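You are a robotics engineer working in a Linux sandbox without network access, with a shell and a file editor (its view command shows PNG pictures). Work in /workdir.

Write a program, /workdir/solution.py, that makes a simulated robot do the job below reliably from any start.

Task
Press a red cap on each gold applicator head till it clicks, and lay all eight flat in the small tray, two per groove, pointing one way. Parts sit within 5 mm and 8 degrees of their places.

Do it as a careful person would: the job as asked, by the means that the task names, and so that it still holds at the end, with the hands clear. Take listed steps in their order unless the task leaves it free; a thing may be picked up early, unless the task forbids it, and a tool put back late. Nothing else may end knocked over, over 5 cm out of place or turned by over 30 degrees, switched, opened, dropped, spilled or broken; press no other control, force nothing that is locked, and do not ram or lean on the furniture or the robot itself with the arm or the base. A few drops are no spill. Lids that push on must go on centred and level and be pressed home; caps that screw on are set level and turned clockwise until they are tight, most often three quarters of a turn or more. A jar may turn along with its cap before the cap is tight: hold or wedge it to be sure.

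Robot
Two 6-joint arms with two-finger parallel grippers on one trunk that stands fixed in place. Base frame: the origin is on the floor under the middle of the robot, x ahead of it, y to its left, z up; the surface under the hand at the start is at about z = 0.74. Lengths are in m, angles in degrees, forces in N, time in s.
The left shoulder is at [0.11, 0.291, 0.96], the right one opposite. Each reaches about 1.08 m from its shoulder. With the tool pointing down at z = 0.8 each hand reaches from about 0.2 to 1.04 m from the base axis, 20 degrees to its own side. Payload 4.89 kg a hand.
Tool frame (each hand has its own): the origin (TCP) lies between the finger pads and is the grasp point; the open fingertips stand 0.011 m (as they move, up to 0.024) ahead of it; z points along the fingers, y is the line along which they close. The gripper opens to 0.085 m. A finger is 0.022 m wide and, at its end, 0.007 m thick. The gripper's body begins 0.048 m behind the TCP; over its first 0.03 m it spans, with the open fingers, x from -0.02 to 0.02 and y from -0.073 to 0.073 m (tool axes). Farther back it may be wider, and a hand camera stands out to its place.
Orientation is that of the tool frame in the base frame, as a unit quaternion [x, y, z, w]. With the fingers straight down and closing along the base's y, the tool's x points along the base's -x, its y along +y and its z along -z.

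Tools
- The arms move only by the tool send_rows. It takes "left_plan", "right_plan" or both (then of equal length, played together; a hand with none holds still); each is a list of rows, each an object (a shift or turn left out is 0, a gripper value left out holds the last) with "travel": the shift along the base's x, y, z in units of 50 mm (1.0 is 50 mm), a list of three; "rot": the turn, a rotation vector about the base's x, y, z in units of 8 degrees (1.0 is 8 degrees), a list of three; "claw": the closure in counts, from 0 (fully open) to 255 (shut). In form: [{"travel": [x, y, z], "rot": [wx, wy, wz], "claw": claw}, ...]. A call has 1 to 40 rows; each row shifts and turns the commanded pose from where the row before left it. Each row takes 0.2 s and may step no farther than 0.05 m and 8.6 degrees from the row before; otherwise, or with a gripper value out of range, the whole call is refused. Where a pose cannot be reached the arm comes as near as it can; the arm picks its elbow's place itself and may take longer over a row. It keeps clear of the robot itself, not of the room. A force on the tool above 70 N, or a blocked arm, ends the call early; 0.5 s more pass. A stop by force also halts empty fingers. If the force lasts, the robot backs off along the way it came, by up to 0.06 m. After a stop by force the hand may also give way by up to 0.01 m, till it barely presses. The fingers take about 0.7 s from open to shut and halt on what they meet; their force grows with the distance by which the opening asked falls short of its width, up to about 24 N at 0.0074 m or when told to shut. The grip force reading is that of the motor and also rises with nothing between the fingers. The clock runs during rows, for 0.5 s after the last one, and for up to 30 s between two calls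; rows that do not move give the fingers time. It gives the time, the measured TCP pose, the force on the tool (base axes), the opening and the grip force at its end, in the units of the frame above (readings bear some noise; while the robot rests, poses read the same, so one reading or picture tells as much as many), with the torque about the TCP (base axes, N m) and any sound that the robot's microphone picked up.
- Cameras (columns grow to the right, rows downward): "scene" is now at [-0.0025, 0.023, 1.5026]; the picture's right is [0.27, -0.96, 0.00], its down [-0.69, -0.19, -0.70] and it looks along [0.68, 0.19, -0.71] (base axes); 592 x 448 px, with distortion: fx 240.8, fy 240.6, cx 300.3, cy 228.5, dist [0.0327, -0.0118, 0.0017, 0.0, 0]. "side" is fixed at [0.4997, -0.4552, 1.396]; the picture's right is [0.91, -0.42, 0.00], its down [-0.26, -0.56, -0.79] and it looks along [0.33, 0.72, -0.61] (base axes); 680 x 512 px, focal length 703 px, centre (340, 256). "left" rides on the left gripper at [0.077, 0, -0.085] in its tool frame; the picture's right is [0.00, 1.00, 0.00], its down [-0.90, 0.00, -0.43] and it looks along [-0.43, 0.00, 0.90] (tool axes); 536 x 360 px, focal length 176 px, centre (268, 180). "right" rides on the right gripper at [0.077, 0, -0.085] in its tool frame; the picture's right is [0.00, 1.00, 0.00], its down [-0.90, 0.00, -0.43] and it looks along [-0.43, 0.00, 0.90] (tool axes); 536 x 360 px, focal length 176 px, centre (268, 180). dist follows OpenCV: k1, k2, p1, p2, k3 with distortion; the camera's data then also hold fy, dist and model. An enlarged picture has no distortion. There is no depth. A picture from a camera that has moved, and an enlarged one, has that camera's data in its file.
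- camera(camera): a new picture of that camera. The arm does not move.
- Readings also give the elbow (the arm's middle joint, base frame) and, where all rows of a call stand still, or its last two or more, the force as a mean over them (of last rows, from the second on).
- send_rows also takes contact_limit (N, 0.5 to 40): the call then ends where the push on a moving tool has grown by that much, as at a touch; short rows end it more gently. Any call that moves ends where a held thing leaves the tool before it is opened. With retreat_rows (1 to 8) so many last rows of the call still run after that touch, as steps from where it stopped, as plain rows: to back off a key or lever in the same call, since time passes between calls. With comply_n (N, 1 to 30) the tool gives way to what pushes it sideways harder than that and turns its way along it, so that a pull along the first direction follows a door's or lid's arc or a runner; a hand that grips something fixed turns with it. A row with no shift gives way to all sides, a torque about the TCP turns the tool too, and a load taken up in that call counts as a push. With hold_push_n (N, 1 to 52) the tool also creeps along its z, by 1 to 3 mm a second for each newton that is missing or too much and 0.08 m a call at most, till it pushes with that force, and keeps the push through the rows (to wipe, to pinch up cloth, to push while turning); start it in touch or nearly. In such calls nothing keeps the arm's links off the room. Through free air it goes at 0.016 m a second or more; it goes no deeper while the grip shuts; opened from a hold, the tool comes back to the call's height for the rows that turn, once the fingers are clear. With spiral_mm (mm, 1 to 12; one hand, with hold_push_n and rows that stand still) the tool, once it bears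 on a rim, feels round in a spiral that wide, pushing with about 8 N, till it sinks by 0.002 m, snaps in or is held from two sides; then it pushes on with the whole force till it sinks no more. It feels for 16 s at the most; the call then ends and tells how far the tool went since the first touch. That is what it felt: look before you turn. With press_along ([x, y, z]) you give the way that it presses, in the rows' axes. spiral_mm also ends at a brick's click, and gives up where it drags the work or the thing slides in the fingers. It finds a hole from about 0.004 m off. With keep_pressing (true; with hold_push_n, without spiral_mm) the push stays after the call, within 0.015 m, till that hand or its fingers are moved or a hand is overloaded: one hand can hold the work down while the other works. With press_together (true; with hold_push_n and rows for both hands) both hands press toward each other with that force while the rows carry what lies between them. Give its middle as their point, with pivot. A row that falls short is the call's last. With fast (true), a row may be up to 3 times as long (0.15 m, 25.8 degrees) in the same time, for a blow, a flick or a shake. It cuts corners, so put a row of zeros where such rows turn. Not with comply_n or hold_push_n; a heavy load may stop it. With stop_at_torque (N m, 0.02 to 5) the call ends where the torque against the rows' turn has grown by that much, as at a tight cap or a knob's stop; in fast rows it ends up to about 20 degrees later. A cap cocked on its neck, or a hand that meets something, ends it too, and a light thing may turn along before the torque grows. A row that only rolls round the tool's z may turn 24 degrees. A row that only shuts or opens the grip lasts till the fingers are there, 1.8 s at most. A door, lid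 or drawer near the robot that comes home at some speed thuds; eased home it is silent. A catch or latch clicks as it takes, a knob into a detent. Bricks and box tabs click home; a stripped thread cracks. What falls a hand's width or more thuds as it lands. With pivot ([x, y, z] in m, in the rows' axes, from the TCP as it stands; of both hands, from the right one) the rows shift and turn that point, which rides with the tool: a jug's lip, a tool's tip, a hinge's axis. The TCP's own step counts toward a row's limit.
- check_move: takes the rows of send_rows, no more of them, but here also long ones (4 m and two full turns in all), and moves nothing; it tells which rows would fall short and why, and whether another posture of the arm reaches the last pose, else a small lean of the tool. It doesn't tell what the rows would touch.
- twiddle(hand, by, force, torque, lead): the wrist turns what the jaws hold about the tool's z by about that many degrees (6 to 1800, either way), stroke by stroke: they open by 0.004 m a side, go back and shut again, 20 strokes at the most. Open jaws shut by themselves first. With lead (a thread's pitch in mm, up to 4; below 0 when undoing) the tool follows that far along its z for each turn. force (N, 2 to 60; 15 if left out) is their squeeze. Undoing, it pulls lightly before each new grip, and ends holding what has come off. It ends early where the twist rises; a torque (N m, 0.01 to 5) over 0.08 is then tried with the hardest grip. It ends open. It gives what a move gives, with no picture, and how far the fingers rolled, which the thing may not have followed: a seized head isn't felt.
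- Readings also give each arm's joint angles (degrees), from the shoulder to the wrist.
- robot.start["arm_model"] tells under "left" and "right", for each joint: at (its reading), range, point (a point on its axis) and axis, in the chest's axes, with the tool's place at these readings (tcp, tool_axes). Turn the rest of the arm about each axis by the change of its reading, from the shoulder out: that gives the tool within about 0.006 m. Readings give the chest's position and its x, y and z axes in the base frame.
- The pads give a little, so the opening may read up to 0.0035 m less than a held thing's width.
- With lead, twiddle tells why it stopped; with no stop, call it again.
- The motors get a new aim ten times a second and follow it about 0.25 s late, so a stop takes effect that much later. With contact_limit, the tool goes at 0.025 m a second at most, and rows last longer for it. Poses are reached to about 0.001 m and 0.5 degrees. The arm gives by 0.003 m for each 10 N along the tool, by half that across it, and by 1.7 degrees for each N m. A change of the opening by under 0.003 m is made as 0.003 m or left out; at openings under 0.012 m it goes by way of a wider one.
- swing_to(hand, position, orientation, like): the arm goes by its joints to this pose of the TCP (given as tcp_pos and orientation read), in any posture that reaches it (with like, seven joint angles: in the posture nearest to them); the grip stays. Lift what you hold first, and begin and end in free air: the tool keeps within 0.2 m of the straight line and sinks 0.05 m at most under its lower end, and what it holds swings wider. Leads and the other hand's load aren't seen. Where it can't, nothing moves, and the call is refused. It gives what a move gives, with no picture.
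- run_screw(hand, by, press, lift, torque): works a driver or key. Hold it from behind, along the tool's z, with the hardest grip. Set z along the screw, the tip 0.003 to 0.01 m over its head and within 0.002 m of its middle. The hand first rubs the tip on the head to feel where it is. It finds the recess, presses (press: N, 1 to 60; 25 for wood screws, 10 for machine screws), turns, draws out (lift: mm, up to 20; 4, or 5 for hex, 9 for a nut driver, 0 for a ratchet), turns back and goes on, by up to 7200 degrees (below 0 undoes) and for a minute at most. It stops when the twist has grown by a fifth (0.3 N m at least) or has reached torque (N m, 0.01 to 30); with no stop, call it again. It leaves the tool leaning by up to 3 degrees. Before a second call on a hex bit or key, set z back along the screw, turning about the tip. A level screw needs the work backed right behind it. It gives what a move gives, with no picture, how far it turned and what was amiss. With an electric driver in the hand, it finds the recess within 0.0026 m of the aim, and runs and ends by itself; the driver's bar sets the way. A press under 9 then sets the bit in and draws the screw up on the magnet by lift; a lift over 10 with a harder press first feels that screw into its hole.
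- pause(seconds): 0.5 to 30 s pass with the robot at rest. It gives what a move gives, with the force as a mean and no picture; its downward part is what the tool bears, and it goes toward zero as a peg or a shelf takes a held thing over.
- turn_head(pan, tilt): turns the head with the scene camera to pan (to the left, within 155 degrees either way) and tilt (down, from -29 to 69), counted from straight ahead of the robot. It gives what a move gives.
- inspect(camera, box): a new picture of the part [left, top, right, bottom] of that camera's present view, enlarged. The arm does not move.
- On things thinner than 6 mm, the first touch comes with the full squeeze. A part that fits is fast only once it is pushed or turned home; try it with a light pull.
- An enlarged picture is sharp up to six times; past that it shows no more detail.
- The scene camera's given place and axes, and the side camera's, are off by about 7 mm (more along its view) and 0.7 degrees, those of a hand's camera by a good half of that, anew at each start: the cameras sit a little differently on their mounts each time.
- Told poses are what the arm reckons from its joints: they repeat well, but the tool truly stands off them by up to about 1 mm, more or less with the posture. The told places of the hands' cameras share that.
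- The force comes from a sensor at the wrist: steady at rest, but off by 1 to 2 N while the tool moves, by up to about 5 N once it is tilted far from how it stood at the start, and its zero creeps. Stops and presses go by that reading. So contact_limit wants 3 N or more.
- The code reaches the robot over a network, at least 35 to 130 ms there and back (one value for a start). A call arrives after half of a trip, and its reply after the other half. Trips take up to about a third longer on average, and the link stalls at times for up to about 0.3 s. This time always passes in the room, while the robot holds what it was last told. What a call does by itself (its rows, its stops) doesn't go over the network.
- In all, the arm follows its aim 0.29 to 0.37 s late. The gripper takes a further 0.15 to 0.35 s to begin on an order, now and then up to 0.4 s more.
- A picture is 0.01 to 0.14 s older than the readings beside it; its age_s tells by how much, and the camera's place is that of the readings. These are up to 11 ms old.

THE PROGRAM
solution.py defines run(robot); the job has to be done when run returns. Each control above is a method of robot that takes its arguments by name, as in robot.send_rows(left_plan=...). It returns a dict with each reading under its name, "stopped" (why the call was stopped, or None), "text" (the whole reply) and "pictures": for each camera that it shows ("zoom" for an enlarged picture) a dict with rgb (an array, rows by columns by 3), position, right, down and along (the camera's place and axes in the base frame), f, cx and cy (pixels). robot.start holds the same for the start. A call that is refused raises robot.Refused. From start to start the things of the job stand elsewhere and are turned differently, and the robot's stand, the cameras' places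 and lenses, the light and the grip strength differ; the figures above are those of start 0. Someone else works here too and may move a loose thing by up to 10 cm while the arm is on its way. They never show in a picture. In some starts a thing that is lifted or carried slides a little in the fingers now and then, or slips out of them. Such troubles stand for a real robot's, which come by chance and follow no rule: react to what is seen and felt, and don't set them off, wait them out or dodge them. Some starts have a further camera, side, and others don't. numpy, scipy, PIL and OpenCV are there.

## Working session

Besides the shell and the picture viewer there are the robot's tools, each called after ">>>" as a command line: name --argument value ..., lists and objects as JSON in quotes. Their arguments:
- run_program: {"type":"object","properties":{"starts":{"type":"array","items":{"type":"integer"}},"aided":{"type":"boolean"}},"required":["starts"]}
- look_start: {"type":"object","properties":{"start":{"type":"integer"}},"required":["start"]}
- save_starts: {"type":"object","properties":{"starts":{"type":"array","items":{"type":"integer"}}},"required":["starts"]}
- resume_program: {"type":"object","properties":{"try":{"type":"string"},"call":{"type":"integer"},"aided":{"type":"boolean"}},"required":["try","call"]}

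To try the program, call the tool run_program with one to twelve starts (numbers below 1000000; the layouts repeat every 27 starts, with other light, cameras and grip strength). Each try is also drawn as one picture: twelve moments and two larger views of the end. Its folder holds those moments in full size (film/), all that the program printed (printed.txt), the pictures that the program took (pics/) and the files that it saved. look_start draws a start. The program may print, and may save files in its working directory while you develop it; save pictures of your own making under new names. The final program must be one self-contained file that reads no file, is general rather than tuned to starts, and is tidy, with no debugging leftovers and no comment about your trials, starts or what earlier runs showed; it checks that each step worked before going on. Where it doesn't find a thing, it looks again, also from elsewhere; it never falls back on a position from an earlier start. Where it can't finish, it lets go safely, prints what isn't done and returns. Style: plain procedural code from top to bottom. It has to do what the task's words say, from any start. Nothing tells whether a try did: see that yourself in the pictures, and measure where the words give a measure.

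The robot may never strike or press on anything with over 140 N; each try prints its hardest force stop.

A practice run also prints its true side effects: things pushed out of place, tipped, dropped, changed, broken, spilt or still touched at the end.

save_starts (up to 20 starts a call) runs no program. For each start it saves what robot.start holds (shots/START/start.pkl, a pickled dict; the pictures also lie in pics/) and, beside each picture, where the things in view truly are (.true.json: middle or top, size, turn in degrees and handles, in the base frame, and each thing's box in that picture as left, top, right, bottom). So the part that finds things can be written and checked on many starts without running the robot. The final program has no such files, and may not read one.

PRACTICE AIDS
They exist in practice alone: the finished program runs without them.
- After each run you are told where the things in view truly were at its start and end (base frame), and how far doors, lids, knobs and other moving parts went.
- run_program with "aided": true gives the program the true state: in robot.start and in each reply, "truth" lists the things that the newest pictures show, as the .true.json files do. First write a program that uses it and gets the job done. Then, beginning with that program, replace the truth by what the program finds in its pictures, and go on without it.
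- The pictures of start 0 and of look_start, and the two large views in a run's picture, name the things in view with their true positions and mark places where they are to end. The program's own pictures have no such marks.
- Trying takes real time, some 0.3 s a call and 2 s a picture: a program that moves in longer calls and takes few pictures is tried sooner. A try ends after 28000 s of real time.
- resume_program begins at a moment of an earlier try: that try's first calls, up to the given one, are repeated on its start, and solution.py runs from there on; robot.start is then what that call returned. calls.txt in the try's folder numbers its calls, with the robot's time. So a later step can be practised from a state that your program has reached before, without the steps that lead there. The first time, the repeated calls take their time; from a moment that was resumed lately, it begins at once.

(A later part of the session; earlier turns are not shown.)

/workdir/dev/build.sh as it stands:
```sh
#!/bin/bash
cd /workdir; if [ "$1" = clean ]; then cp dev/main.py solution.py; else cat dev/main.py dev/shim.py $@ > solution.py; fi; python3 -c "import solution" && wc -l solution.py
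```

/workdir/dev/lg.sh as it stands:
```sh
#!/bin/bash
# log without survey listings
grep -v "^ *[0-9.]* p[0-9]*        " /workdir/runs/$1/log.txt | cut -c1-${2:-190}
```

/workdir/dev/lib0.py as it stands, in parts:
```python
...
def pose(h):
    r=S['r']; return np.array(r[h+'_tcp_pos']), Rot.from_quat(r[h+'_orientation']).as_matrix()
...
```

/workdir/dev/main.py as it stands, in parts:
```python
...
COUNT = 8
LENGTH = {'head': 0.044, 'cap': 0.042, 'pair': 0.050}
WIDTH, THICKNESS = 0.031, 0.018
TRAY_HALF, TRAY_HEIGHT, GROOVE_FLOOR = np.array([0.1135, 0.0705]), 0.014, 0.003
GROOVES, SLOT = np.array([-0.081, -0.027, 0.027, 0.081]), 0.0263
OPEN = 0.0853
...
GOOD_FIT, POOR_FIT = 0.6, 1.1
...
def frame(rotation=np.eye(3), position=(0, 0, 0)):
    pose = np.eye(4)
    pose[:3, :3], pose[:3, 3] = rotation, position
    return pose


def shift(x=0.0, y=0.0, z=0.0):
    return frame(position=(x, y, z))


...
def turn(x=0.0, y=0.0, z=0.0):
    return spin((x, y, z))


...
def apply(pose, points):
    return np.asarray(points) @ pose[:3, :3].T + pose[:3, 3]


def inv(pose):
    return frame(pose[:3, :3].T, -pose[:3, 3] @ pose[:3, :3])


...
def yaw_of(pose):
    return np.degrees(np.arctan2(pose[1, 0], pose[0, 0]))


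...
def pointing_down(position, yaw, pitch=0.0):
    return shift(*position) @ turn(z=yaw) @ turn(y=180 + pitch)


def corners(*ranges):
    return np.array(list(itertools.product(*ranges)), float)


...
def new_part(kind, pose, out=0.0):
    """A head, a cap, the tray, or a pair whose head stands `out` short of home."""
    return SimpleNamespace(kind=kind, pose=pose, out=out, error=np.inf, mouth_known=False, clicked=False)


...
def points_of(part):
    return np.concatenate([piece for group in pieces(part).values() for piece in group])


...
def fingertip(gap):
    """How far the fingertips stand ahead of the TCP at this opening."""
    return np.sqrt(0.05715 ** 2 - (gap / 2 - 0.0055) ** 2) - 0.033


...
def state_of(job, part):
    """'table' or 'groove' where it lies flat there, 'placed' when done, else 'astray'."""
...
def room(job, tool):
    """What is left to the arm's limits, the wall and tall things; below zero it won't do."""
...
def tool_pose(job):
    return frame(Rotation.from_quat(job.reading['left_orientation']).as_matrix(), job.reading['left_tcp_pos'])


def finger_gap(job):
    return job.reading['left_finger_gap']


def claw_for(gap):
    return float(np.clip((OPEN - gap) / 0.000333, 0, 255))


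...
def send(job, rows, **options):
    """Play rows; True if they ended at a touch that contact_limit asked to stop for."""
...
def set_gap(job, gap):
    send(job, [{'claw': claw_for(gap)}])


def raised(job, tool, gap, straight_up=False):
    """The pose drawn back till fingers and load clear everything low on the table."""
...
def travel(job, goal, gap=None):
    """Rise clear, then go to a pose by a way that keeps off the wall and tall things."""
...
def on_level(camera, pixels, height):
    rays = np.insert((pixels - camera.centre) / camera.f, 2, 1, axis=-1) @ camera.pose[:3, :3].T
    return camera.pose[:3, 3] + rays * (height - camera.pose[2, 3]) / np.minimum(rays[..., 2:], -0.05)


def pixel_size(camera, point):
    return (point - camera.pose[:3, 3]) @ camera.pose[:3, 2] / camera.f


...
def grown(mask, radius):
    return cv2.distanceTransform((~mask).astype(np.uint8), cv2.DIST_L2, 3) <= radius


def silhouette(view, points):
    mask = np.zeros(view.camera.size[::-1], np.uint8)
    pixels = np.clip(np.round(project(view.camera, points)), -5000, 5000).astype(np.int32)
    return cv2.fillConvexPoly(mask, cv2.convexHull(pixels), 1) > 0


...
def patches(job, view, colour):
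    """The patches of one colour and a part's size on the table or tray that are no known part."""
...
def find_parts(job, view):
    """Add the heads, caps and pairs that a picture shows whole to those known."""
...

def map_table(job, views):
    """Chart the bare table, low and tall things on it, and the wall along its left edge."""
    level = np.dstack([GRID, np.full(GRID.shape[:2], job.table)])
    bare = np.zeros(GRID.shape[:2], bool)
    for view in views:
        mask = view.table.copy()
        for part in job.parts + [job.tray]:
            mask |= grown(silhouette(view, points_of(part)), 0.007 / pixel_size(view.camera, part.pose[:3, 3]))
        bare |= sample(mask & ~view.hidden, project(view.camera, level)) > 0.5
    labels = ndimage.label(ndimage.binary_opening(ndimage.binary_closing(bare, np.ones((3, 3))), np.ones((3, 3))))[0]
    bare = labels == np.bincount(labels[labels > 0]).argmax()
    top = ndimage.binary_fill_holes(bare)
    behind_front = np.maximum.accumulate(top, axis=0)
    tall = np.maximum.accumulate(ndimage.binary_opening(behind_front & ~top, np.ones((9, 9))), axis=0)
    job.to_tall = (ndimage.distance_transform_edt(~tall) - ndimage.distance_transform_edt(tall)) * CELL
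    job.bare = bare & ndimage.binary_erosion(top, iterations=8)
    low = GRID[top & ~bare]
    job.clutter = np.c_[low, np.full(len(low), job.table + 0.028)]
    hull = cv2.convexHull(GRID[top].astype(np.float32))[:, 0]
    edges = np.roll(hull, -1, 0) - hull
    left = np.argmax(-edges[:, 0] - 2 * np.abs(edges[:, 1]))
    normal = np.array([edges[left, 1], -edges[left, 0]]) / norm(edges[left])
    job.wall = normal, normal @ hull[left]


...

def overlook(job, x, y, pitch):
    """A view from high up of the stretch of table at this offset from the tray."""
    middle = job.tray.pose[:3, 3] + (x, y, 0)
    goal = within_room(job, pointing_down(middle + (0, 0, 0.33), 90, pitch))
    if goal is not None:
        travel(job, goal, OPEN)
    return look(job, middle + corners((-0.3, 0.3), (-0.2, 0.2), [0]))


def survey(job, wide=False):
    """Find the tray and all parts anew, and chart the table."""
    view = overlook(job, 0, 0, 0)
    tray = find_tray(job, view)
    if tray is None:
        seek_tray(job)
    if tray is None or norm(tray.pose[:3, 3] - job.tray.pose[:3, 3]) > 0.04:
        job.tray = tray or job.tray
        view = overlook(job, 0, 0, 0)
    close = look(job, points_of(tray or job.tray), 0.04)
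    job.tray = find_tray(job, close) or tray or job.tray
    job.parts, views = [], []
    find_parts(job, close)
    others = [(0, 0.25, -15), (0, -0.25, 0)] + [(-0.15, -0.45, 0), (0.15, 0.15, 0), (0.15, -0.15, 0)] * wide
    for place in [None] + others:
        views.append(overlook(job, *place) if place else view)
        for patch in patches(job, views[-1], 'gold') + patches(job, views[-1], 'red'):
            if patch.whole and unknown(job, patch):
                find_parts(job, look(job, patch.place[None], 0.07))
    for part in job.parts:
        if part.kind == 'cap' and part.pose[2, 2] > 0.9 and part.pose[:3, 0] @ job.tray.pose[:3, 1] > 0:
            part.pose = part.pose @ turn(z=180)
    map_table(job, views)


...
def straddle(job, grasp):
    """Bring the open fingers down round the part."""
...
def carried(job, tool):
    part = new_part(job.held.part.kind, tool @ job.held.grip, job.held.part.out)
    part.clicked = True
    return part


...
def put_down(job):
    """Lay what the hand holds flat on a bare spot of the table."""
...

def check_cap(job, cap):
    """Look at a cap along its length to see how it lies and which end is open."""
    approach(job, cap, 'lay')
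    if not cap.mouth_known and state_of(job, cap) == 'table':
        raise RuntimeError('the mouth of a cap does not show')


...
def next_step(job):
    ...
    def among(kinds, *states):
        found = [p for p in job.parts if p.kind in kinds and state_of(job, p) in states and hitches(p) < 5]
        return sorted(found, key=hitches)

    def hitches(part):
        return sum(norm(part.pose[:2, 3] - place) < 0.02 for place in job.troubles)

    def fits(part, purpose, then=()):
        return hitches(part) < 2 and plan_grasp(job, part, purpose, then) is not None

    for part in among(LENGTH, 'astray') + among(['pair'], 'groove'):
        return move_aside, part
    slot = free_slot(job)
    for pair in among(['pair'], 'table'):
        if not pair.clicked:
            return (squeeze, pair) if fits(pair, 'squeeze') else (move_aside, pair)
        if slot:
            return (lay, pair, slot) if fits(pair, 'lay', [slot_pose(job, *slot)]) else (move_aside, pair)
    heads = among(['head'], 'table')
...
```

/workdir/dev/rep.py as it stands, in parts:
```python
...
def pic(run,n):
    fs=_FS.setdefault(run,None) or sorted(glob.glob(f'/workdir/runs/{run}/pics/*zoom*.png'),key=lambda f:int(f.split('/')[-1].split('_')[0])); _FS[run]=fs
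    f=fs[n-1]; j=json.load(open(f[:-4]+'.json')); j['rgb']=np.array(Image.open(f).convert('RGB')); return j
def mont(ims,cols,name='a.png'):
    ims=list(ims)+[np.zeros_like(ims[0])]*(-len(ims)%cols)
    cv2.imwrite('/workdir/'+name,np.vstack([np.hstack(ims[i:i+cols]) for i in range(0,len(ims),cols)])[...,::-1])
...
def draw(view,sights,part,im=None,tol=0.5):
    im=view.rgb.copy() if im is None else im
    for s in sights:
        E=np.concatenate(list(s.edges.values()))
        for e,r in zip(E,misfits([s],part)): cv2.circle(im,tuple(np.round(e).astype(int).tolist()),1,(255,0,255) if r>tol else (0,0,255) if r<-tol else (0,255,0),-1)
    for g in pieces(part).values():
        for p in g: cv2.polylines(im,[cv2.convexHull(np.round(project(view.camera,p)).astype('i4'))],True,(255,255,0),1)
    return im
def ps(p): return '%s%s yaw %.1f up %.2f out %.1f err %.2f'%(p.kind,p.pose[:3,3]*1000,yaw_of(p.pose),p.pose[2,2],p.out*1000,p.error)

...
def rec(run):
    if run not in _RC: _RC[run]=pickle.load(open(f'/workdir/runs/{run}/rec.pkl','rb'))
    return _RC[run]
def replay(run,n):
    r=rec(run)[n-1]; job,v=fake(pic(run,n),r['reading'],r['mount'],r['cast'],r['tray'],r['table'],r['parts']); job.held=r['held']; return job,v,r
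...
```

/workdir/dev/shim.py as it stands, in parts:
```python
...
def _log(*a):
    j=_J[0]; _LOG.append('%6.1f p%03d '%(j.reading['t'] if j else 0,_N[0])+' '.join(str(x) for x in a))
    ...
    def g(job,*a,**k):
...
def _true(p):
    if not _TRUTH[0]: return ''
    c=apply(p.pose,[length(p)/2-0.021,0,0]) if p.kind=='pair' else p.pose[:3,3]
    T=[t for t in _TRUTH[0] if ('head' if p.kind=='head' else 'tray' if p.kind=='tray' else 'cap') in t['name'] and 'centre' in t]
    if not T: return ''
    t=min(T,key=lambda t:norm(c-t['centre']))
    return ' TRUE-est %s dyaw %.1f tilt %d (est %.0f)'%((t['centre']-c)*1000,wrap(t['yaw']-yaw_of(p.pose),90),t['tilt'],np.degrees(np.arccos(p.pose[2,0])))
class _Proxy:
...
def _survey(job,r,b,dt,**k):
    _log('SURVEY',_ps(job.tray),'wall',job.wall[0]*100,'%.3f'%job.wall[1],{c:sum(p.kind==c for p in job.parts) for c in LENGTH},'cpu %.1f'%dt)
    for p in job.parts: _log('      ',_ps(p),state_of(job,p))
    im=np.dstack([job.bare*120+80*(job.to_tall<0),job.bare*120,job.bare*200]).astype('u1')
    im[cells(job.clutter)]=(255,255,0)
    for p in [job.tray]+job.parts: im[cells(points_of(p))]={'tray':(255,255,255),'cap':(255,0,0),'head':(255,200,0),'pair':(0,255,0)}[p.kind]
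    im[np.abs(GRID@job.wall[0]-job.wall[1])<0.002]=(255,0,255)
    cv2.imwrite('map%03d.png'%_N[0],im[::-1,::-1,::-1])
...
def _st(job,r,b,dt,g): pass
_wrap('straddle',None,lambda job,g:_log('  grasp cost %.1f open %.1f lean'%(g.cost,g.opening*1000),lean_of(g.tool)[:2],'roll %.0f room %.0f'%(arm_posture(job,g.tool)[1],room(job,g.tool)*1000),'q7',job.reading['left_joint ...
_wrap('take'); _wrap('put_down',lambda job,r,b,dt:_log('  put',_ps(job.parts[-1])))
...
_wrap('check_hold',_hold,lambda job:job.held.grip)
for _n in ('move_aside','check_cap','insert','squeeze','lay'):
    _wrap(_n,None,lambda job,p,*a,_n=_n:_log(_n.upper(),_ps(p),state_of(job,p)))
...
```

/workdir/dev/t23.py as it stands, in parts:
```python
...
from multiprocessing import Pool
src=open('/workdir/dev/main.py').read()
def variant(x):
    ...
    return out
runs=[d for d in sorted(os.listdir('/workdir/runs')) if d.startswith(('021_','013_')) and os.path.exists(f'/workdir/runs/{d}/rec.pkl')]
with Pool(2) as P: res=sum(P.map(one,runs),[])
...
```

```bash
cd /workdir; ls runs/022_start510/film; python -c "
from PIL import Image
im=Image.open('runs/022_start510/film.png'); print(im.size)"; bash dev/lg.sh 022_start500 175 | grep -v "descend\|gap asked\|grasp cost\|  hold \|  tray " | awk '$1>330 && $1<1500' | sed -E 's/ TRUE-est/ T/; s/ up 1.00//; s/ out 0.0//' | cut -c1-150 | head -150
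```

```text
00_0s.png
01_39s.png
02_80s.png
03_130s.png
04_188s.png
05_265s.png
06_427s.png
07_591s.png
08_775s.png
09_908s.png
10_1066s.png
11_1223s.png
(1280, 1000)
 331.4 p068   examine cap[629.8 299.6 751.9] yaw -83.9 err 0.21 groove moved [-0.  -0.7  0. ] 0.4   T [-0.8 -1.6  0.1] dyaw -0.1 tilt 90 (est 90)
 347.3 p068   put cap[628.  156.  748.9] yaw 16.1 err 0.21
 347.3 p068 CHECK_CAP cap[628.  156.  748.9] yaw 16.1 err 0.21 table
 355.7 p069   examine cap[627.6 156.  748.9] yaw 16.5 err 0.11 table moved [-0.4 -0.   0. ] 0.4 mouth  T [-0.6 -1.   0.1] dyaw 0.5 tilt 90 (est 90)
 355.7 p069 INSERT head[608.4  89.5 746.7] yaw 60.9 up 0.99 err 0.16 table
 358.2 p070   examine head[608.4  89.1 746.7] yaw 60.9 up 0.99 err 0.12 table moved [ 0.  -0.4  0. ] 0.0   T [-1.4 -2.1  0.3] dyaw 0.1 tilt 99 (est 99
 367.0 p072   examine cap[628.2 156.1 748.9] yaw 16.6 err 0.15 table moved [0.6 0.2 0. ] 0.1 mouth  T [-1.2 -1.1  0.1] dyaw 0.4 tilt 90 (est 90)
 377.5 p072 SQUEEZE pair[629.7 156.6 748.9] yaw 16.6 out 4.0 err inf table
 386.0 p073   examine pair[630.8 156.6 748.9] yaw 15.4 out 5.7 err 0.18 table moved [1.1 0.  0. ] 1.2   T [-0.4 -1.4  0.1] dyaw -0.4 tilt 90 (est 90)
 395.6 p073    send None ['heard: snap']
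 397.0 p073 FAULT tray by 79
 397.0 p073 MOVE_ASIDE pair[630.8 156.6 748.9] yaw 15.4 err 0.18 astray
 405.9 p075   examine pair[631.4 156.2 749.6] yaw 15.4 err 0.15 astray moved [ 0.7 -0.4  0.7] 2.4   T [-0.3 -1.2 -0.6] dyaw -0.4 tilt 90 (est 91)
 405.9 p075 MOVE_ASIDE pair[631.4 156.2 749.6] yaw 15.4 err 0.15 astray
 417.6 p077   examine pair[631.6 156.4 749.7] yaw 15.3 err 0.13 astray moved [0.1 0.2 0.1] 0.4   T [-0.4 -1.4 -0.7] dyaw -0.3 tilt 90 (est 90)
 417.6 p077 MOVE_ASIDE pair[631.6 156.4 749.7] yaw 15.3 err 0.13 astray
 430.6 p079   examine pair[631.7 156.2 749.5] yaw 15.2 err 0.11 astray moved [ 0.1 -0.2 -0.2] 0.6   T [-0.5 -1.2 -0.5] dyaw -0.2 tilt 90 (est 90)
 458.3 p091 SURVEY tray[606.  269.5 739.9] yaw 6.6 err 0.16 wall [  0. 100.] 0.736 {'head': 4, 'cap': 4, 'pair': 3} cpu 12.4
 458.3 p091 SQUEEZE pair[631.7 156.6 748.9] yaw 14.9 err 0.13 table
 461.6 p092   examine pair[631.7 156.5 748.9] yaw 15.4 out 0.1 err 0.15 table moved [ 0.  -0.2  0. ] 0.4   T [-0.7 -1.6  0.1] dyaw -0.4 tilt 90 (est 9
 472.8 p092 LAY pair[631.7 156.5 748.9] yaw 15.4 err 0.15 table
 481.4 p093   examine pair[633.2 156.6 748.9] yaw 15.4 err 0.15 table moved [1.5 0.1 0. ] 0.0   T [-1.1 -1.6  0.1] dyaw -0.4 tilt 90 (est 90)
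 503.0 p096   examine pair[635.5 246.  751.9] yaw -83.6 err 0.09 placed moved [-0.   0.1  0. ] 0.1   T [-1.  -2.1  0.1] dyaw 0.6 tilt 90 (est 90)
 503.0 p096 MOVE_ASIDE cap[581.9 238.8 751.9] yaw -83.6 err 0.11 groove
 506.8 p097   examine cap[582.7 238.9 751.9] yaw -83.9 err 0.31 groove moved [0.9 0.1 0. ] 0.3   T [-1.7 -1.9  0.1] dyaw 0.9 tilt 90 (est 90)
 524.1 p097   put cap[592.  120.  748.9] yaw 96.2 err 0.31
 524.1 p097 CHECK_CAP cap[592.  120.  748.9] yaw 96.2 err 0.31 table
 532.6 p098   examine cap[593.4 120.2 748.9] yaw 95.9 err 0.11 table moved [1.4 0.2 0. ] 0.3 mouth  T [-1.4 -1.2  0.1] dyaw 0.1 tilt 90 (est 90)
 532.6 p098 INSERT head[512.8 130.6 746.7] yaw 37.9 up 0.99 err 0.20 table
 539.8 p099   examine head[512.9 130.2 746.7] yaw 38.2 up 0.99 err 0.10 table moved [ 0.  -0.5  0. ] 0.3   T [-0.9 -1.2  0.3] dyaw -0.2 tilt 99 (est 9
 549.1 p101   examine cap[593.3 120.5 748.9] yaw 96.2 err 0.15 table moved [-0.1  0.3  0. ] 0.3 mouth  T [-1.3 -1.5  0.1] dyaw -0.2 tilt 90 (est 90)
 559.3 p101 SQUEEZE pair[593.  123.6 748.9] yaw 96.2 out 4.0 err inf table
 563.5 p102   examine pair[593.  124.7 748.9] yaw 96.0 out 6.4 err 0.18 table moved [0. 1. 0.] 0.2   T [-1.3 -1.8  0.1] dyaw 0.0 tilt 90 (est 90)
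 573.1 p102    send None ['heard: snap']
 574.5 p102 LAY pair[593.  124.7 748.9] yaw 96.0 err 0.18 table
 578.8 p103   examine pair[592.8 125.  748.9] yaw 95.9 err 0.16 table moved [-0.2  0.3  0. ] 0.1   T [-1.4 -1.   0.1] dyaw 0.1 tilt 90 (est 90)
 584.7 p103 FAULT slide pair -1.3 -1.4 5.7
 595.3 p105 !! in lay : the part did not go down into its groove
 608.3 p105   put pair[520.  432.  748.9] yaw 116.4 err 0.16
 630.8 p114 SURVEY tray[605.9 270.1 739.9] yaw 6.4 err 0.18 wall [  0. 100.] 0.736 {'head': 3, 'cap': 3, 'pair': 4} cpu 12.8
 630.8 p114 SQUEEZE pair[522.1 431.1 748.9] yaw 116.6 out 0.3 err 0.11 table
 635.1 p115   examine pair[522.2 430.2 748.9] yaw 116.3 out 0.2 err 0.09 table moved [ 0.1 -1.   0. ] 0.3   T [-1.4 -1.9  0.1] dyaw -0.3 tilt 90 (est 
 646.6 p115 LAY pair[522.2 430.2 748.9] yaw 116.3 err 0.09 table
 646.6 p115 FAULT move pair by 55
 649.1 p116 !! in examine : a pair is not where it was
 673.1 p125 SURVEY tray[606.1 270.  739.9] yaw 6.5 err 0.18 wall [  0. 100.] 0.736 {'head': 3, 'cap': 3, 'pair': 4} cpu 14.0
 673.1 p125 SQUEEZE pair[522.3 431.  748.9] yaw 116.5 out 0.3 err 0.10 table
 677.4 p126   examine pair[522.2 430.1 748.9] yaw 116.1 out 0.2 err 0.11 table moved [-0.1 -0.9  0. ] 0.4   T [-1.4 -1.8  0.1] dyaw -0.1 tilt 90 (est 
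 688.5 p126 LAY pair[522.2 430.1 748.9] yaw 116.1 err 0.11 table
 692.8 p127   examine pair[521.9 430.6 748.9] yaw 115.8 err 0.09 table moved [-0.3  0.5  0. ] 0.4   T [-0.1 -1.2  0.1] dyaw 0.2 tilt 90 (est 90)
 711.7 p130   examine pair[629.5 299.4 751.9] yaw -83.7 err 0.10 placed moved [-0.1  0.8  0. ] 0.1   T [-1.  -1.5  0.1] dyaw -0.3 tilt 90 (est 90)
 711.7 p130 MOVE_ASIDE cap[575.6 295.3 751.9] yaw -83.6 err 0.14 groove
 715.4 p131   examine cap[576.1 295.2 751.9] yaw -83.7 err 0.20 groove moved [ 0.5 -0.2  0. ] 0.2   T [-1.1 -2.2  0.1] dyaw -0.3 tilt 90 (est 90)
 731.3 p131   put cap[628.  504.  748.9] yaw 166.2 err 0.20
 731.3 p131 CHECK_CAP cap[628.  504.  748.9] yaw 166.2 err 0.20 table
 735.4 p132   examine cap[629.7 505.3 748.9] yaw 166.1 err 0.13 table moved [1.7 1.3 0. ] 0.1 mouth  T [-0.7 -1.3  0.1] dyaw -0.1 tilt 90 (est 90)
 735.4 p132 INSERT head[583.1 435.7 746.7] yaw -76.5 up 0.99 err 0.14 table
 740.0 p133   examine head[582.7 435.1 746.7] yaw -76.5 up 0.99 err 0.11 table moved [-0.4 -0.7  0. ] 0.0   T [-0.7 -2.1  0.3] dyaw -0.5 tilt 99 (est 
 750.8 p135   examine cap[629.1 505.2 748.9] yaw 166.1 err 0.12 table moved [-0.6 -0.   0. ] 0.1 mouth  T [-0.1 -1.2  0.1] dyaw -0.1 tilt 90 (est 90)
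 761.5 p135 SQUEEZE pair[626.8 505.8 748.9] yaw 166.1 out 4.0 err inf table
 765.8 p136   examine pair[625.5 506.8 748.9] yaw 162.1 out 7.2 err 0.19 table moved [-1.3  1.   0. ] 4.0   T [-0.2 -1.2  0.1] dyaw -1.1 tilt 90 (est 
 777.1 p136    send None ['heard: snap']
 778.6 p136 LAY pair[625.5 506.8 748.9] yaw 162.1 err 0.19 table
 782.8 p137   examine pair[626.3 507.1 748.9] yaw 162.3 err 0.12 table moved [0.8 0.3 0. ] 0.2   T [-0.5 -1.3  0.1] dyaw -0.3 tilt 90 (est 90)
 803.4 p140   examine pair[581.6 242.3 751.9] yaw -84.1 err 0.11 placed moved [-0.4 -0.1  0. ] 0.2   T [-1.1 -1.3  0.1] dyaw 0.1 tilt 90 (est 90)
 803.4 p140 MOVE_ASIDE cap[528.2 236.8 751.9] yaw -83.6 err 0.18 groove
 807.2 p141   examine cap[528.3 235.9 751.9] yaw -83.8 err 0.27 groove moved [ 0.  -0.9  0. ] 0.2   T [-6.3 51.1  0.1] dyaw -0.2 tilt 90 (est 90)
 822.9 p141   put cap[544.  132.  748.9] yaw 165.8 err 0.27
 822.9 p141 CHECK_CAP cap[544.  132.  748.9] yaw 165.8 err 0.27 table
 826.9 p142   examine cap[545.1 133.3 748.9] yaw 165.7 err 0.14 table moved [1.1 1.3 0. ] 0.2 mouth  T [ 35.9 104.7   3.1] dyaw 20.3 tilt 90 (est 90)
 826.9 p142 INSERT head[687.  408.9 746.7] yaw -45.8 up 0.99 err 0.15 table
 832.0 p143   examine head[686.5 408.4 746.7] yaw -46.0 up 0.99 err 0.11 table moved [-0.5 -0.5  0. ] 0.2   T [-0.5 -1.4  0.3] dyaw 0.0 tilt 99 (est 9
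 837.9 p143 FAULT slide head 4.5 -1.6 -5.6
 843.5 p145   examine cap[544.9 133.  748.9] yaw 165.8 err 0.13 table moved [-0.2 -0.2  0. ] 0.1 mouth  T [ 36.1 105.    3.1] dyaw 20.2 tilt 90 (est 9
 853.4 p145 SQUEEZE pair[542.8 133.6 748.9] yaw 165.8 out 4.0 err inf table
 857.6 p146 !! in examine : a head is not in its cap
 889.2 p154 SURVEY tray[606.1 271.9 739.9] yaw 5.9 err 0.17 wall [  0. 100.] 0.736 {'head': 2, 'cap': 2, 'pair': 5} cpu 19.0
 889.2 p154 CHECK_CAP cap[510.2 143.5 748.9] yaw -17.3 err 0.07 table
 889.2 p154 FAULT move cap by 89
 897.9 p155 !! in examine : a cap is not where it was
 927.0 p163 SURVEY tray[605.9 272.  739.9] yaw 5.9 err 0.15 wall [  0. 100.] 0.736 {'head': 2, 'cap': 2, 'pair': 5} cpu 14.7
 927.0 p163 CHECK_CAP cap[510.3 143.7 748.9] yaw -17.3 err 0.09 table
 931.5 p164   examine cap[510.5 142.7 748.9] yaw 162.6 err 0.12 table moved [ 0.3 -0.9  0. ] 179.8 mouth  T [70.5 95.3  3.1] dyaw 23.4 tilt 90 (est 90
 931.5 p164 MOVE_ASIDE cap[510.5 142.7 748.9] yaw 162.6 err 0.12 table
 932.9 p165   examine cap[510.5 142.8 748.9] yaw 162.7 err 0.14 table moved [-0.1  0.1  0. ] 0.1 mouth  T [70.5 95.2  3.1] dyaw 23.3 tilt 90 (est 90)
 947.9 p165   put cap[544.   60.  748.9] yaw 152.5 err 0.14
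 947.9 p165 INSERT head[547.1 132.7 746.7] yaw 164.4 up 0.99 err 0.20 table
 949.9 p166   examine head[552.5 130.5 746.7] yaw 163.6 up 0.99 err 0.09 table moved [ 5.5 -2.2  0. ] 0.8   T [-0.5 -1.5  0.3] dyaw 0.4 tilt 99 (est 9
 958.3 p168   examine cap[544.8  61.7 748.9] yaw 152.2 err 0.15 table moved [0.8 1.7 0. ] 0.3 mouth  T [ 36.2 176.3   3.1] dyaw 33.8 tilt 90 (est 90)
 968.6 p168 SQUEEZE pair[543.4  62.5 748.9] yaw 152.2 out 4.0 err inf table
 972.8 p169   examine pair[542.   62.6 748.9] yaw 154.4 out 6.7 err 0.12 table moved [-1.4  0.1  0. ] 2.1   T [ 45.6 172.2   3.1] dyaw 31.6 tilt 90 (e
 982.5 p169    send None ['heard: snap']
 983.9 p169 LAY pair[542.   62.6 748.9] yaw 154.4 err 0.12 table
 988.1 p170   examine pair[542.3  62.8 748.9] yaw 154.2 err 0.17 table moved [0.3 0.2 0. ] 0.2   T [ 42.3 173.5   3.1] dyaw 31.8 tilt 90 (est 90)
1005.9 p173   examine pair[576.3 295.6 751.9] yaw -84.2 err 0.12 placed moved [-0.1  0.4  0. ] 0.1   T [53.3  4.4  0.1] dyaw 0.2 tilt 90 (est 90)
1005.9 p173 MOVE_ASIDE cap[522.5 290.  751.9] yaw -84.1 err 0.23 groove
1009.6 p174   examine cap[523.1 289.8 751.9] yaw -84.2 err 0.31 groove moved [ 0.6 -0.2  0. ] 0.1   T [-1.1 -1.8  0.1] dyaw 0.2 tilt 90 (est 90)
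1022.9 p174   put cap[580.  420.  748.9] yaw -94.2 err 0.31
1022.9 p174 CHECK_CAP cap[580.  420.  748.9] yaw -94.2 err 0.31 table
1027.0 p175   examine cap[579.6 421.3 748.9] yaw -94.5 err 0.10 table moved [-0.4  1.3  0. ] 0.4 mouth  T [-0.6 -1.3  0.1] dyaw 0.5 tilt 90 (est 90)
1027.0 p175 INSERT head[773.6 343.7 746.7] yaw -150.9 up 0.99 err 0.22 table
1031.5 p176   examine head[773.3 343.1 746.7] yaw -151.3 up 0.99 err 0.10 table moved [-0.3 -0.6  0. ] 0.4   T [-0.3 -2.1  0.3] dyaw 0.3 tilt 99 (est 
1040.8 p178   examine cap[579.8 421.1 748.9] yaw -94.5 err 0.10 table moved [ 0.2 -0.2  0. ] 0.1 mouth  T [-0.8 -1.1  0.1] dyaw 0.5 tilt 90 (est 90)
1051.3 p178 SQUEEZE pair[579.7 419.1 748.9] yaw -94.5 out 4.0 err inf table
1055.5 p179   examine pair[579.8 417.4 748.9] yaw -91.6 out 7.6 err 0.22 table moved [ 0.1 -1.6  0. ] 2.8   T [-0.6 -1.6  0.1] dyaw -0.4 tilt 90 (est 
1066.9 p179    send None ['heard: snap']
1068.3 p179 LAY pair[579.8 417.4 748.9] yaw -91.6 err 0.22 table
1072.6 p180   examine pair[580.  417.9 748.9] yaw -92.0 err 0.11 table moved [0.2 0.4 0. ] 0.4   T [-0.9 -1.9  0.1] dyaw 0.0 tilt 90 (est 90)
1088.0 p183   examine pair[528.  237.  751.9] yaw -84.2 err 0.11 placed moved [ 0.  -0.6  0. ] 0.1   T [-0.5 -1.   0.1] dyaw 0.2 tilt 90 (est 90)
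1118.3 p190 SURVEY tray[605.9 272.3 739.9] yaw 5.8 err 0.15 wall [  0. 100.] 0.736 {'head': 0, 'cap': 0, 'pair': 7} cpu 18.6
1156.0 p202 SURVEY tray[606.  272.1 739.9] yaw 5.8 err 0.16 wall [  0. 100.] 0.736 {'head': 1, 'cap': 1, 'pair': 7} cpu 20.0
1156.0 p202 CHECK_CAP cap[773.1 218.4 748.9] yaw -83.8 err 0.06 table
1160.8 p203   examine cap[772.8 217.8 748.9] yaw -84.0 err 0.15 table moved [-0.3 -0.6  0. ] 0.2 mouth  T [-0.8 -1.8  0.1] dyaw -0.0 tilt 90 (est 90)
1160.8 p203 MOVE_ASIDE cap[772.8 217.8 748.9] yaw -84.0 err 0.15 table
1162.6 p204   examine cap[772.8 217.9 748.9] yaw -83.8 err 0.07 table moved [-0.   0.1  0. ] 0.2 mouth  T [-0.8 -1.9  0.1] dyaw -0.2 tilt 90 (est 90)
1177.5 p204   put cap[784.  264.  748.9] yaw -78.9 err 0.07
1177.5 p204 INSERT head[748.6 186.1 746.7] yaw 121.8 up 0.99 err 0.13 table
1183.1 p205   examine head[748.2 185.8 746.7] yaw 122.0 up 0.99 err 0.10 table moved [-0.4 -0.4  0. ] 0.1   T [-1.2 -1.8  0.3] dyaw 0.0 tilt 99 (est 9
1195.0 p207   examine cap[783.  266.5 748.9] yaw -79.1 err 0.15 table moved [-1.   2.5  0. ] 0.1 mouth  T [-1.  -1.5  0.1] dyaw 0.1 tilt 90 (est 90)
1205.4 p207 SQUEEZE pair[783.4 264.6 748.9] yaw -79.1 out 4.0 err inf table
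1209.6 p208   examine pair[784.3 263.3 748.9] yaw -76.6 out 7.3 err 0.20 table moved [ 0.9 -1.3  0. ] 2.5   T [-1.1 -1.9  0.1] dyaw -0.4 tilt 90 (est 
1219.3 p208    send None ['heard: snap']
1221.1 p208 LAY pair[784.3 263.3 748.9] yaw -76.6 err 0.20 table
1225.3 p209   examine pair[783.4 264.2 748.9] yaw -76.7 err 0.11 table moved [-0.9  0.9  0. ] 0.1   T [-0.3 -1.3  0.1] dyaw -0.3 tilt 90 (est 90)
1233.6 p209 FAULT drop pair at [597.1 282.3 783.8] over tray
1238.6 p209 !! in send : the part slipped out of the fingers
1270.5 p216 SURVEY tray[606.  272.3 739.9] yaw 5.8 err 0.15 wall [  0. 100.] 0.736 {'head': 4, 'cap': 0, 'pair': 3} cpu 11.0
1270.5 p216 MOVE_ASIDE head[562.7 252.5 760.7] yaw -166.3 up 0.99 err 0.06 astray
1278.3 p218   examine head[575.8 275.6 757.4] yaw 100.3 up 0.95 err 0.22 astray moved [13.1 23.1 -3.3] 96.5   T [-0.8 21.4 -5.4] dyaw -4.3 tilt 90 (es
1278.3 p218 MOVE_ASIDE head[575.8 275.6 757.4] yaw 100.3 up 0.95 err 0.22 astray
1288.1 p220   examine head[581.5 247.7 750.5] yaw -83.1 up 0.98 err 0.30 astray moved [  5.6 -27.9  -6.9] 177.5   T [-1.5 -2.7  1.5] dyaw -0.9 tilt 90
1288.1 p220 MOVE_ASIDE head[581.5 247.7 750.5] yaw -83.1 up 0.98 err 0.30 astray
1297.1 p222   examine head[575.4 262.5 769.1] yaw 153.8 up 0.12 err 0.73 astray moved [-6.  14.8 18.6] 177.5   T [  4.6 -17.5 -17.1] dyaw 32.2 tilt 90
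1326.6 p229 SURVEY tray[605.9 272.1 739.9] yaw 5.8 err 0.16 wall [  0. 100.] 0.736 {'head': 4, 'cap': 0, 'pair': 3} cpu 9.9
1326.6 p229 MOVE_ASIDE head[648.3 266.5 765.9] yaw 15.7 up 0.00 err 0.55 astray
1336.5 p231   examine head[622.5 265.8 764.3] yaw 173.9 up 0.18 err 0.74 astray moved [-25.8  -0.6  -1.6] 162.5   T [ 11.5 -16.8 -12.3] dyaw 12.1 tilt
1347.5 p231 !! in take : the grip on a head failed
1378.6 p238 SURVEY tray[605.8 272.2 739.9] yaw 5.8 err 0.15 wall [  0. 100.] 0.736 {'head': 4, 'cap': 0, 'pair': 3} cpu 11.0
1378.6 p238 MOVE_ASIDE head[576.4 300.  749.7] yaw -83.8 up 0.99 err 0.57 astray
1386.6 p240   examine head[576.3 299.4 750.3] yaw -83.5 up 0.99 err 0.21 astray moved [-0.1 -0.6  0.6] 2.8   T [-1.3 -2.4  1.7] dyaw -0.5 tilt 90 (est
1386.6 p240 MOVE_ASIDE head[576.3 299.4 750.3] yaw -83.5 up 0.99 err 0.21 astray
1396.1 p242   examine head[576.  298.3 752.4] yaw -84.5 err 0.17 astray moved [-0.4 -1.   2.1] 6.2   T [-1.  -1.3 -0.4] dyaw 0.5 tilt 90 (est 90)
1396.1 p242 MOVE_ASIDE head[576.  298.3 752.4] yaw -84.5 err 0.17 astray
1405.5 p244   examine head[576.3 299.3 749.7] yaw -83.0 up 0.99 err 0.18 astray moved [ 0.4  1.  -2.7] 9.8   T [-1.3 -2.3  2.3] dyaw -1.0 tilt 90 (est
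1434.4 p252 SURVEY tray[605.8 272.2 739.9] yaw 5.8 err 0.17 wall [  0. 100.] 0.736 {'head': 4, 'cap': 2, 'pair': 3} cpu 9.4
1434.4 p252 MOVE_ASIDE head[564.2 257.9 765.9] yaw -170.2 up 0.00 err 0.06 astray
1447.3 p254   examine head[576.6 273.6 761.4] yaw 94.7 err 0.23 astray moved [12.4 15.7 -4.6] 114.7   T [-1.6 23.4 -9.4] dyaw 1.3 tilt 90 (est 92)
1457.0 p254 !! in straddle : the fingers met something on the way down
1489.2 p262 SURVEY tray[606.1 272.3 739.9] yaw 5.8 err 0.18 wall [  0. 100.] 0.736 {'head': 4, 'cap': 2, 'pair': 3} cpu 10.1
1489.2 p262 MOVE_ASIDE head[648.4 266.7 765.9] yaw 16.0 up 0.00 err 0.54 astray
```

```bash
cd /workdir/dev; python - <<'E'
from rep import *
run='022_start500'; R=rec(run); ims=[]
for n in (211,224):
    job,v,r=replay(run,n); print(n,r['who'])
    m=np.zeros_like(v.rgb); m[v.table]=(0,0,255); m[v.masks['white']]=255; m[v.masks['red']]=(255,0,0); m[v.masks['gold']]=(255,200,0); m[v.hidden]//=2
    job.parts=[]
    print([(c,int(q.mask.sum()*q.size**2*1e6),q.whole,(q.place*1000).round()) for c in('gold','red') for q in patches(job,v,c)])
    find_parts(job,v); im=v.rgb.copy()
    for q in job.parts: im=draw(v,[],q,im); print(ps(q),state_of(job,q))
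    ims+=[v.rgb,m,im]
mont(ims,3)
E
```

```text
211 survey
[('gold', 269, True, array([526., 260., 752.])), ('gold', 253, True, array([576., 267., 752.])), ('gold', 261, True, array([635., 271., 752.])), ('gold', 309, True, array([687., 278., 752.])), ('gold', 515, True, array([587., 314., 752.])), ('gold', 244, True, array([628., 326., 752.])), ('gold', 251, True, array([681., 330., 752.])), ('red', 1389, True, array([528., 233., 752.])), ('red', 1390, True, array([690., 250., 752.])), ('red', 1312, True, array([684., 304., 752.]))]
pair[528.04 237.95 751.92] yaw -84.1 up 1.00 out 0.0 err 0.25 placed
pair[689.37 255.04 751.92] yaw -84.1 up 1.00 out 0.0 err 0.18 placed
pair[684.01 307.35 751.92] yaw -84.2 up 1.00 out 0.0 err 0.33 placed
head[562.7  252.46 760.72] yaw -166.3 up 0.99 out 0.0 err 0.06 astray
head[648.52 266.61 765.92] yaw 15.4 up 0.00 out 0.0 err 0.56 astray
head[583.13 296.56 760.72] yaw -90.6 up 0.99 out 0.0 err 1.34 astray
head[627.91 317.9  775.92] yaw 94.1 up 0.00 out 0.0 err 0.64 astray
224 survey
[('gold', 274, True, array([526., 260., 752.])), ('gold', 253, True, array([576., 267., 752.])), ('gold', 260, True, array([635., 271., 752.])), ('gold', 307, True, array([687., 277., 752.])), ('gold', 515, True, array([587., 314., 752.])), ('gold', 248, True, array([627., 325., 752.])), ('gold', 251, True, array([681., 330., 752.])), ('red', 1406, True, array([528., 233., 752.])), ('red', 1389, True, array([690., 250., 752.])), ('red', 1317, True, array([684., 303., 752.]))]
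pair[527.77 237.84 751.92] yaw -84.3 up 1.00 out 0.0 err 0.23 placed
pair[689.24 254.82 751.92] yaw -84.2 up 1.00 out 0.0 err 0.18 placed
pair[683.9  307.07 751.92] yaw -84.3 up 1.00 out 0.0 err 0.31 placed
head[562.3  252.54 760.72] yaw -167.7 up 0.99 out 0.0 err 0.07 astray
head[648.34 266.46 765.92] yaw 15.7 up 0.00 out 0.0 err 0.55 astray
head[582.37 296.43 760.72] yaw -90.2 up 0.99 out 0.0 err 1.33 astray
head[627.81 317.79 775.92] yaw 93.7 up 0.00 out 0.0 err 0.67 astray
```

View /workdir/a.png

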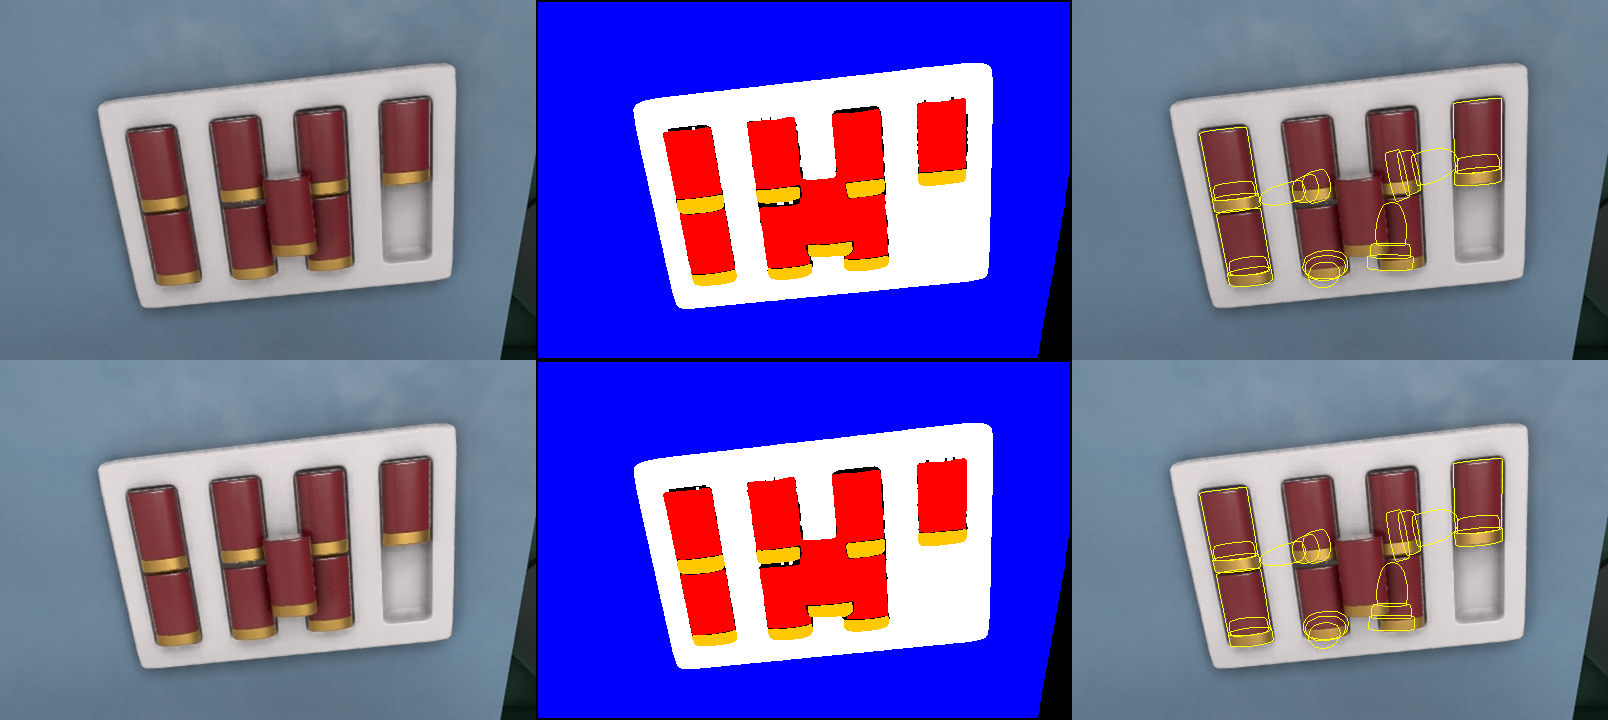

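```bash
cd /workdir; cp dev/main.py dev/main_022.py; python - <<'E'
s=open('dev/main.py').read()
def rep(old,new):
    global s
    assert s.count(old)==1,old; s=s.replace(old,new)
rep("LENGTH = {'head': 0.044, 'cap': 0.042, 'pair': 0.050}","LENGTH = {'head': 0.044, 'cap': 0.042, 'pair': 0.050, 'rider': 0.050}")
rep('''    """A head, a cap, the tray, or a pair whose head stands `out` short of home."""''',
'''    """The tray, a head, a cap, a pair whose head stands `out` short of home, or a rider on other parts."""''')
rep('''def map_table(job, views):''','''def find_rider(job, view):
    """Add a part that lies on others in the tray; it shows only as red between the grooves."""
    def lane(left, right, reach):
        return silhouette(view, apply(job.tray.pose, corners((left, right), (-reach, reach), (0.012, 0.018))))

    stray = view.masks['red'] & lane(GROOVES[0], GROOVES[-1], TRAY_HALF[1])
    for groove in GROOVES:
        stray &= ~lane(groove - 0.018, groove + 0.018, 0.058)
    for part in job.parts:
        if part.kind != 'head' and part.error < GOOD_FIT:
            stray &= ~grown(silhouette(view, points_of(part)), 3)
    pixels = np.argwhere(ndimage.binary_opening(stray, np.ones((3, 3))))[:, ::-1]
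    if len(pixels) * pixel_size(view.camera, job.tray.pose[:3, 3]) ** 2 > 120e-6:
        place = on_level(view.camera, pixels.mean(0), job.table + 0.025)
        job.parts.append(new_part('rider', frame(job.tray.pose[:3, :3], place) @ turn(z=90)))


def map_table(job, views):''')
rep('''    find_parts(job, close)
''','''    find_parts(job, close)
    find_rider(job, close)
''')
rep('''def check_cap(job, cap):''','''def lift_rider(job, rider):
    """Take a part off the others by shutting the fingers just above those in the grooves."""
    height = job.table + GROOVE_FLOOR + THICKNESS + 0.002 + fingertip(WIDTH)
    tool = pointing_down((*rider.pose[:2, 3], height), yaw_of(job.tray.pose))
    straddle(job, SimpleNamespace(tool=tool, opening=OPEN))
    set_gap(job, 0.0)
    if finger_gap(job) < 0.01:
        raise RuntimeError('the part that lies on others was not caught')
    job.parts = [part for part in job.parts if part is not rider]
    job.held = SimpleNamespace(part=rider, grip=inv(tool) @ rider.pose, asked=0.005)
    put_down(job)
    survey(job)


def check_cap(job, cap):''')
rep('''    for part in among(LENGTH, 'astray') + among(['pair'], 'groove'):''','''    for rider in among(['rider'], 'astray'):
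        return lift_rider, rider
    for part in among(LENGTH, 'astray') + among(['pair'], 'groove'):''')
open('dev/main.py','w').write(s)
t=open('dev/shim.py').read()
t=t.replace("'pair':(0,255,0)}","'pair':(0,255,0),'rider':(0,255,255)}").replace("for _n in ('move_aside',","for _n in ('lift_rider','move_aside',")
t=t.replace("_log('  grasp cost %.1f open %.1f lean'%(g.cost,","_log('  grasp cost %.1f open %.1f lean'%(getattr(g,'cost',0),")
open('dev/shim.py','w').write(t)
E
cat > dev/faults2.py <<'E'

# ======== practice faults: drops over the tray ========
_R=[None]; _D=[0]
def _rng(job):
    if _R[0] is None: _R[0]=np.random.default_rng(int(job.robot.start['pictures']['left']['rgb'].sum()))
    return _R[0]
_take0=take
def take(job,part,grasp,tol):
    _take0(job,part,grasp,tol)
    r=_rng(job)
    if _D[0]<5 and r.random()<(0.1 if part.kind=='head' else 0.3):
        _D[0]+=1
        for _ in range(20):
            p=job.tray.pose@shift(r.uniform(-0.08,0.08),r.uniform(-0.05,0.05))@turn(z=r.choice([90,-90,r.uniform(0,360)])+r.normal()*10)@shift(z=0.009)
            goal=raised(job,p@inv(job.held.grip),finger_gap(job),straight_up=True)
            if room(job,goal)>0.01 and goal[2,2]<-0.7: break
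        else: return
        travel(job,goal)
        _log('FAULT drop',part.kind,'at',(inv(job.tray.pose)@carried(job,tool_pose(job)).pose)[:3,3]*1000,'yaw %.0f'%yaw_of(inv(job.tray.pose)@p))
        job.reading=job.robot.send_rows(left_plan=[{'claw':claw_for(finger_gap(job)+0.012)},{},{},{},{}])
        job.reading=job.robot.send_rows(left_plan=[{'travel':[0,0,0.5]},{},{},{'claw':claw_for(job.held.asked)},{},{},{},{}])
        send(job,[{}])
E
cd dev; cat > t24.py <<'E'
from rep import *
import os
from multiprocessing import Pool
def one(run):
    R=rec(run); out=[]
    for i,r in enumerate(R):
        if r['who']=='survey' and R[i-1]['who']=='overlook' and i+1<len(R) and (i<2 or R[i-2]['who'] not in('survey',)):
            nxt=next((q for q in R[i+1:] if q['who'] not in('survey','overlook')),None)
            if nxt is None: nxt=R[-1]
            job,v,_=replay(run,i+1); job.tray=R[i+1]['tray']; job.parts=[p for p in R[i+1]['parts']]
            if not job.parts or r['reading']['t']!=R[i-1]['reading']['t']: continue
            n=len(job.parts); find_rider(job,v)
            out.append((run,i+1,ps(job.parts[-1]) if len(job.parts)>n else None))
    return out
runs=[d for d in sorted(os.listdir('/workdir/runs')) if d.startswith(('021_','022_','012_')) and os.path.exists(f'/workdir/runs/{d}/rec.pkl')]
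with Pool(2) as P: res=sum(P.map(one,runs),[])
print(len(res))
for x in res:
    if x[2]: print(x)
E
time python t24.py
```

```text
264
('022_start500', 211, 'rider[605.24 279.19 764.92] yaw 95.8 up 1.00 out 0.0 err inf')
('022_start500', 224, 'rider[605.03 278.97 764.92] yaw 95.8 up 1.00 out 0.0 err inf')
('022_start500', 233, 'rider[604.96 279.19 764.92] yaw 95.8 up 1.00 out 0.0 err inf')
('022_start500', 246, 'rider[604.92 279.08 764.92] yaw 95.8 up 1.00 out 0.0 err inf')
('022_start500', 251, 'rider[609.64 278.81 764.92] yaw 95.8 up 1.00 out 0.0 err inf')
('022_start500', 256, 'rider[605.33 279.15 764.92] yaw 95.8 up 1.00 out 0.0 err inf')
('022_start500', 261, 'rider[609.89 278.93 764.92] yaw 95.8 up 1.00 out 0.0 err inf')
('022_start500', 266, 'rider[604.86 278.4  764.92] yaw 95.8 up 1.00 out 0.0 err inf')
('022_start500', 279, 'rider[604.86 278.32 764.92] yaw 95.9 up 1.00 out 0.0 err inf')
('022_start500', 284, 'rider[609.52 278.02 764.92] yaw 95.9 up 1.00 out 0.0 err inf')
('022_start500', 293, 'rider[604.84 278.77 764.92] yaw 95.9 up 1.00 out 0.0 err inf')
('022_start500', 298, 'rider[609.66 278.04 764.92] yaw 95.9 up 1.00 out 0.0 err inf')
('022_start500', 307, 'rider[604.93 278.39 764.92] yaw 95.9 up 1.00 out 0.0 err inf')
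('022_start500', 312, 'rider[610.65 281.39 764.92] yaw 95.9 up 1.00 out 0.0 err inf')
real	0m18.291s
user	0m20.763s
sys	0m0.931s
```

```bash
cd /workdir; bash dev/build.sh dev/faults2.py
```

```text
1425 solution.py
```

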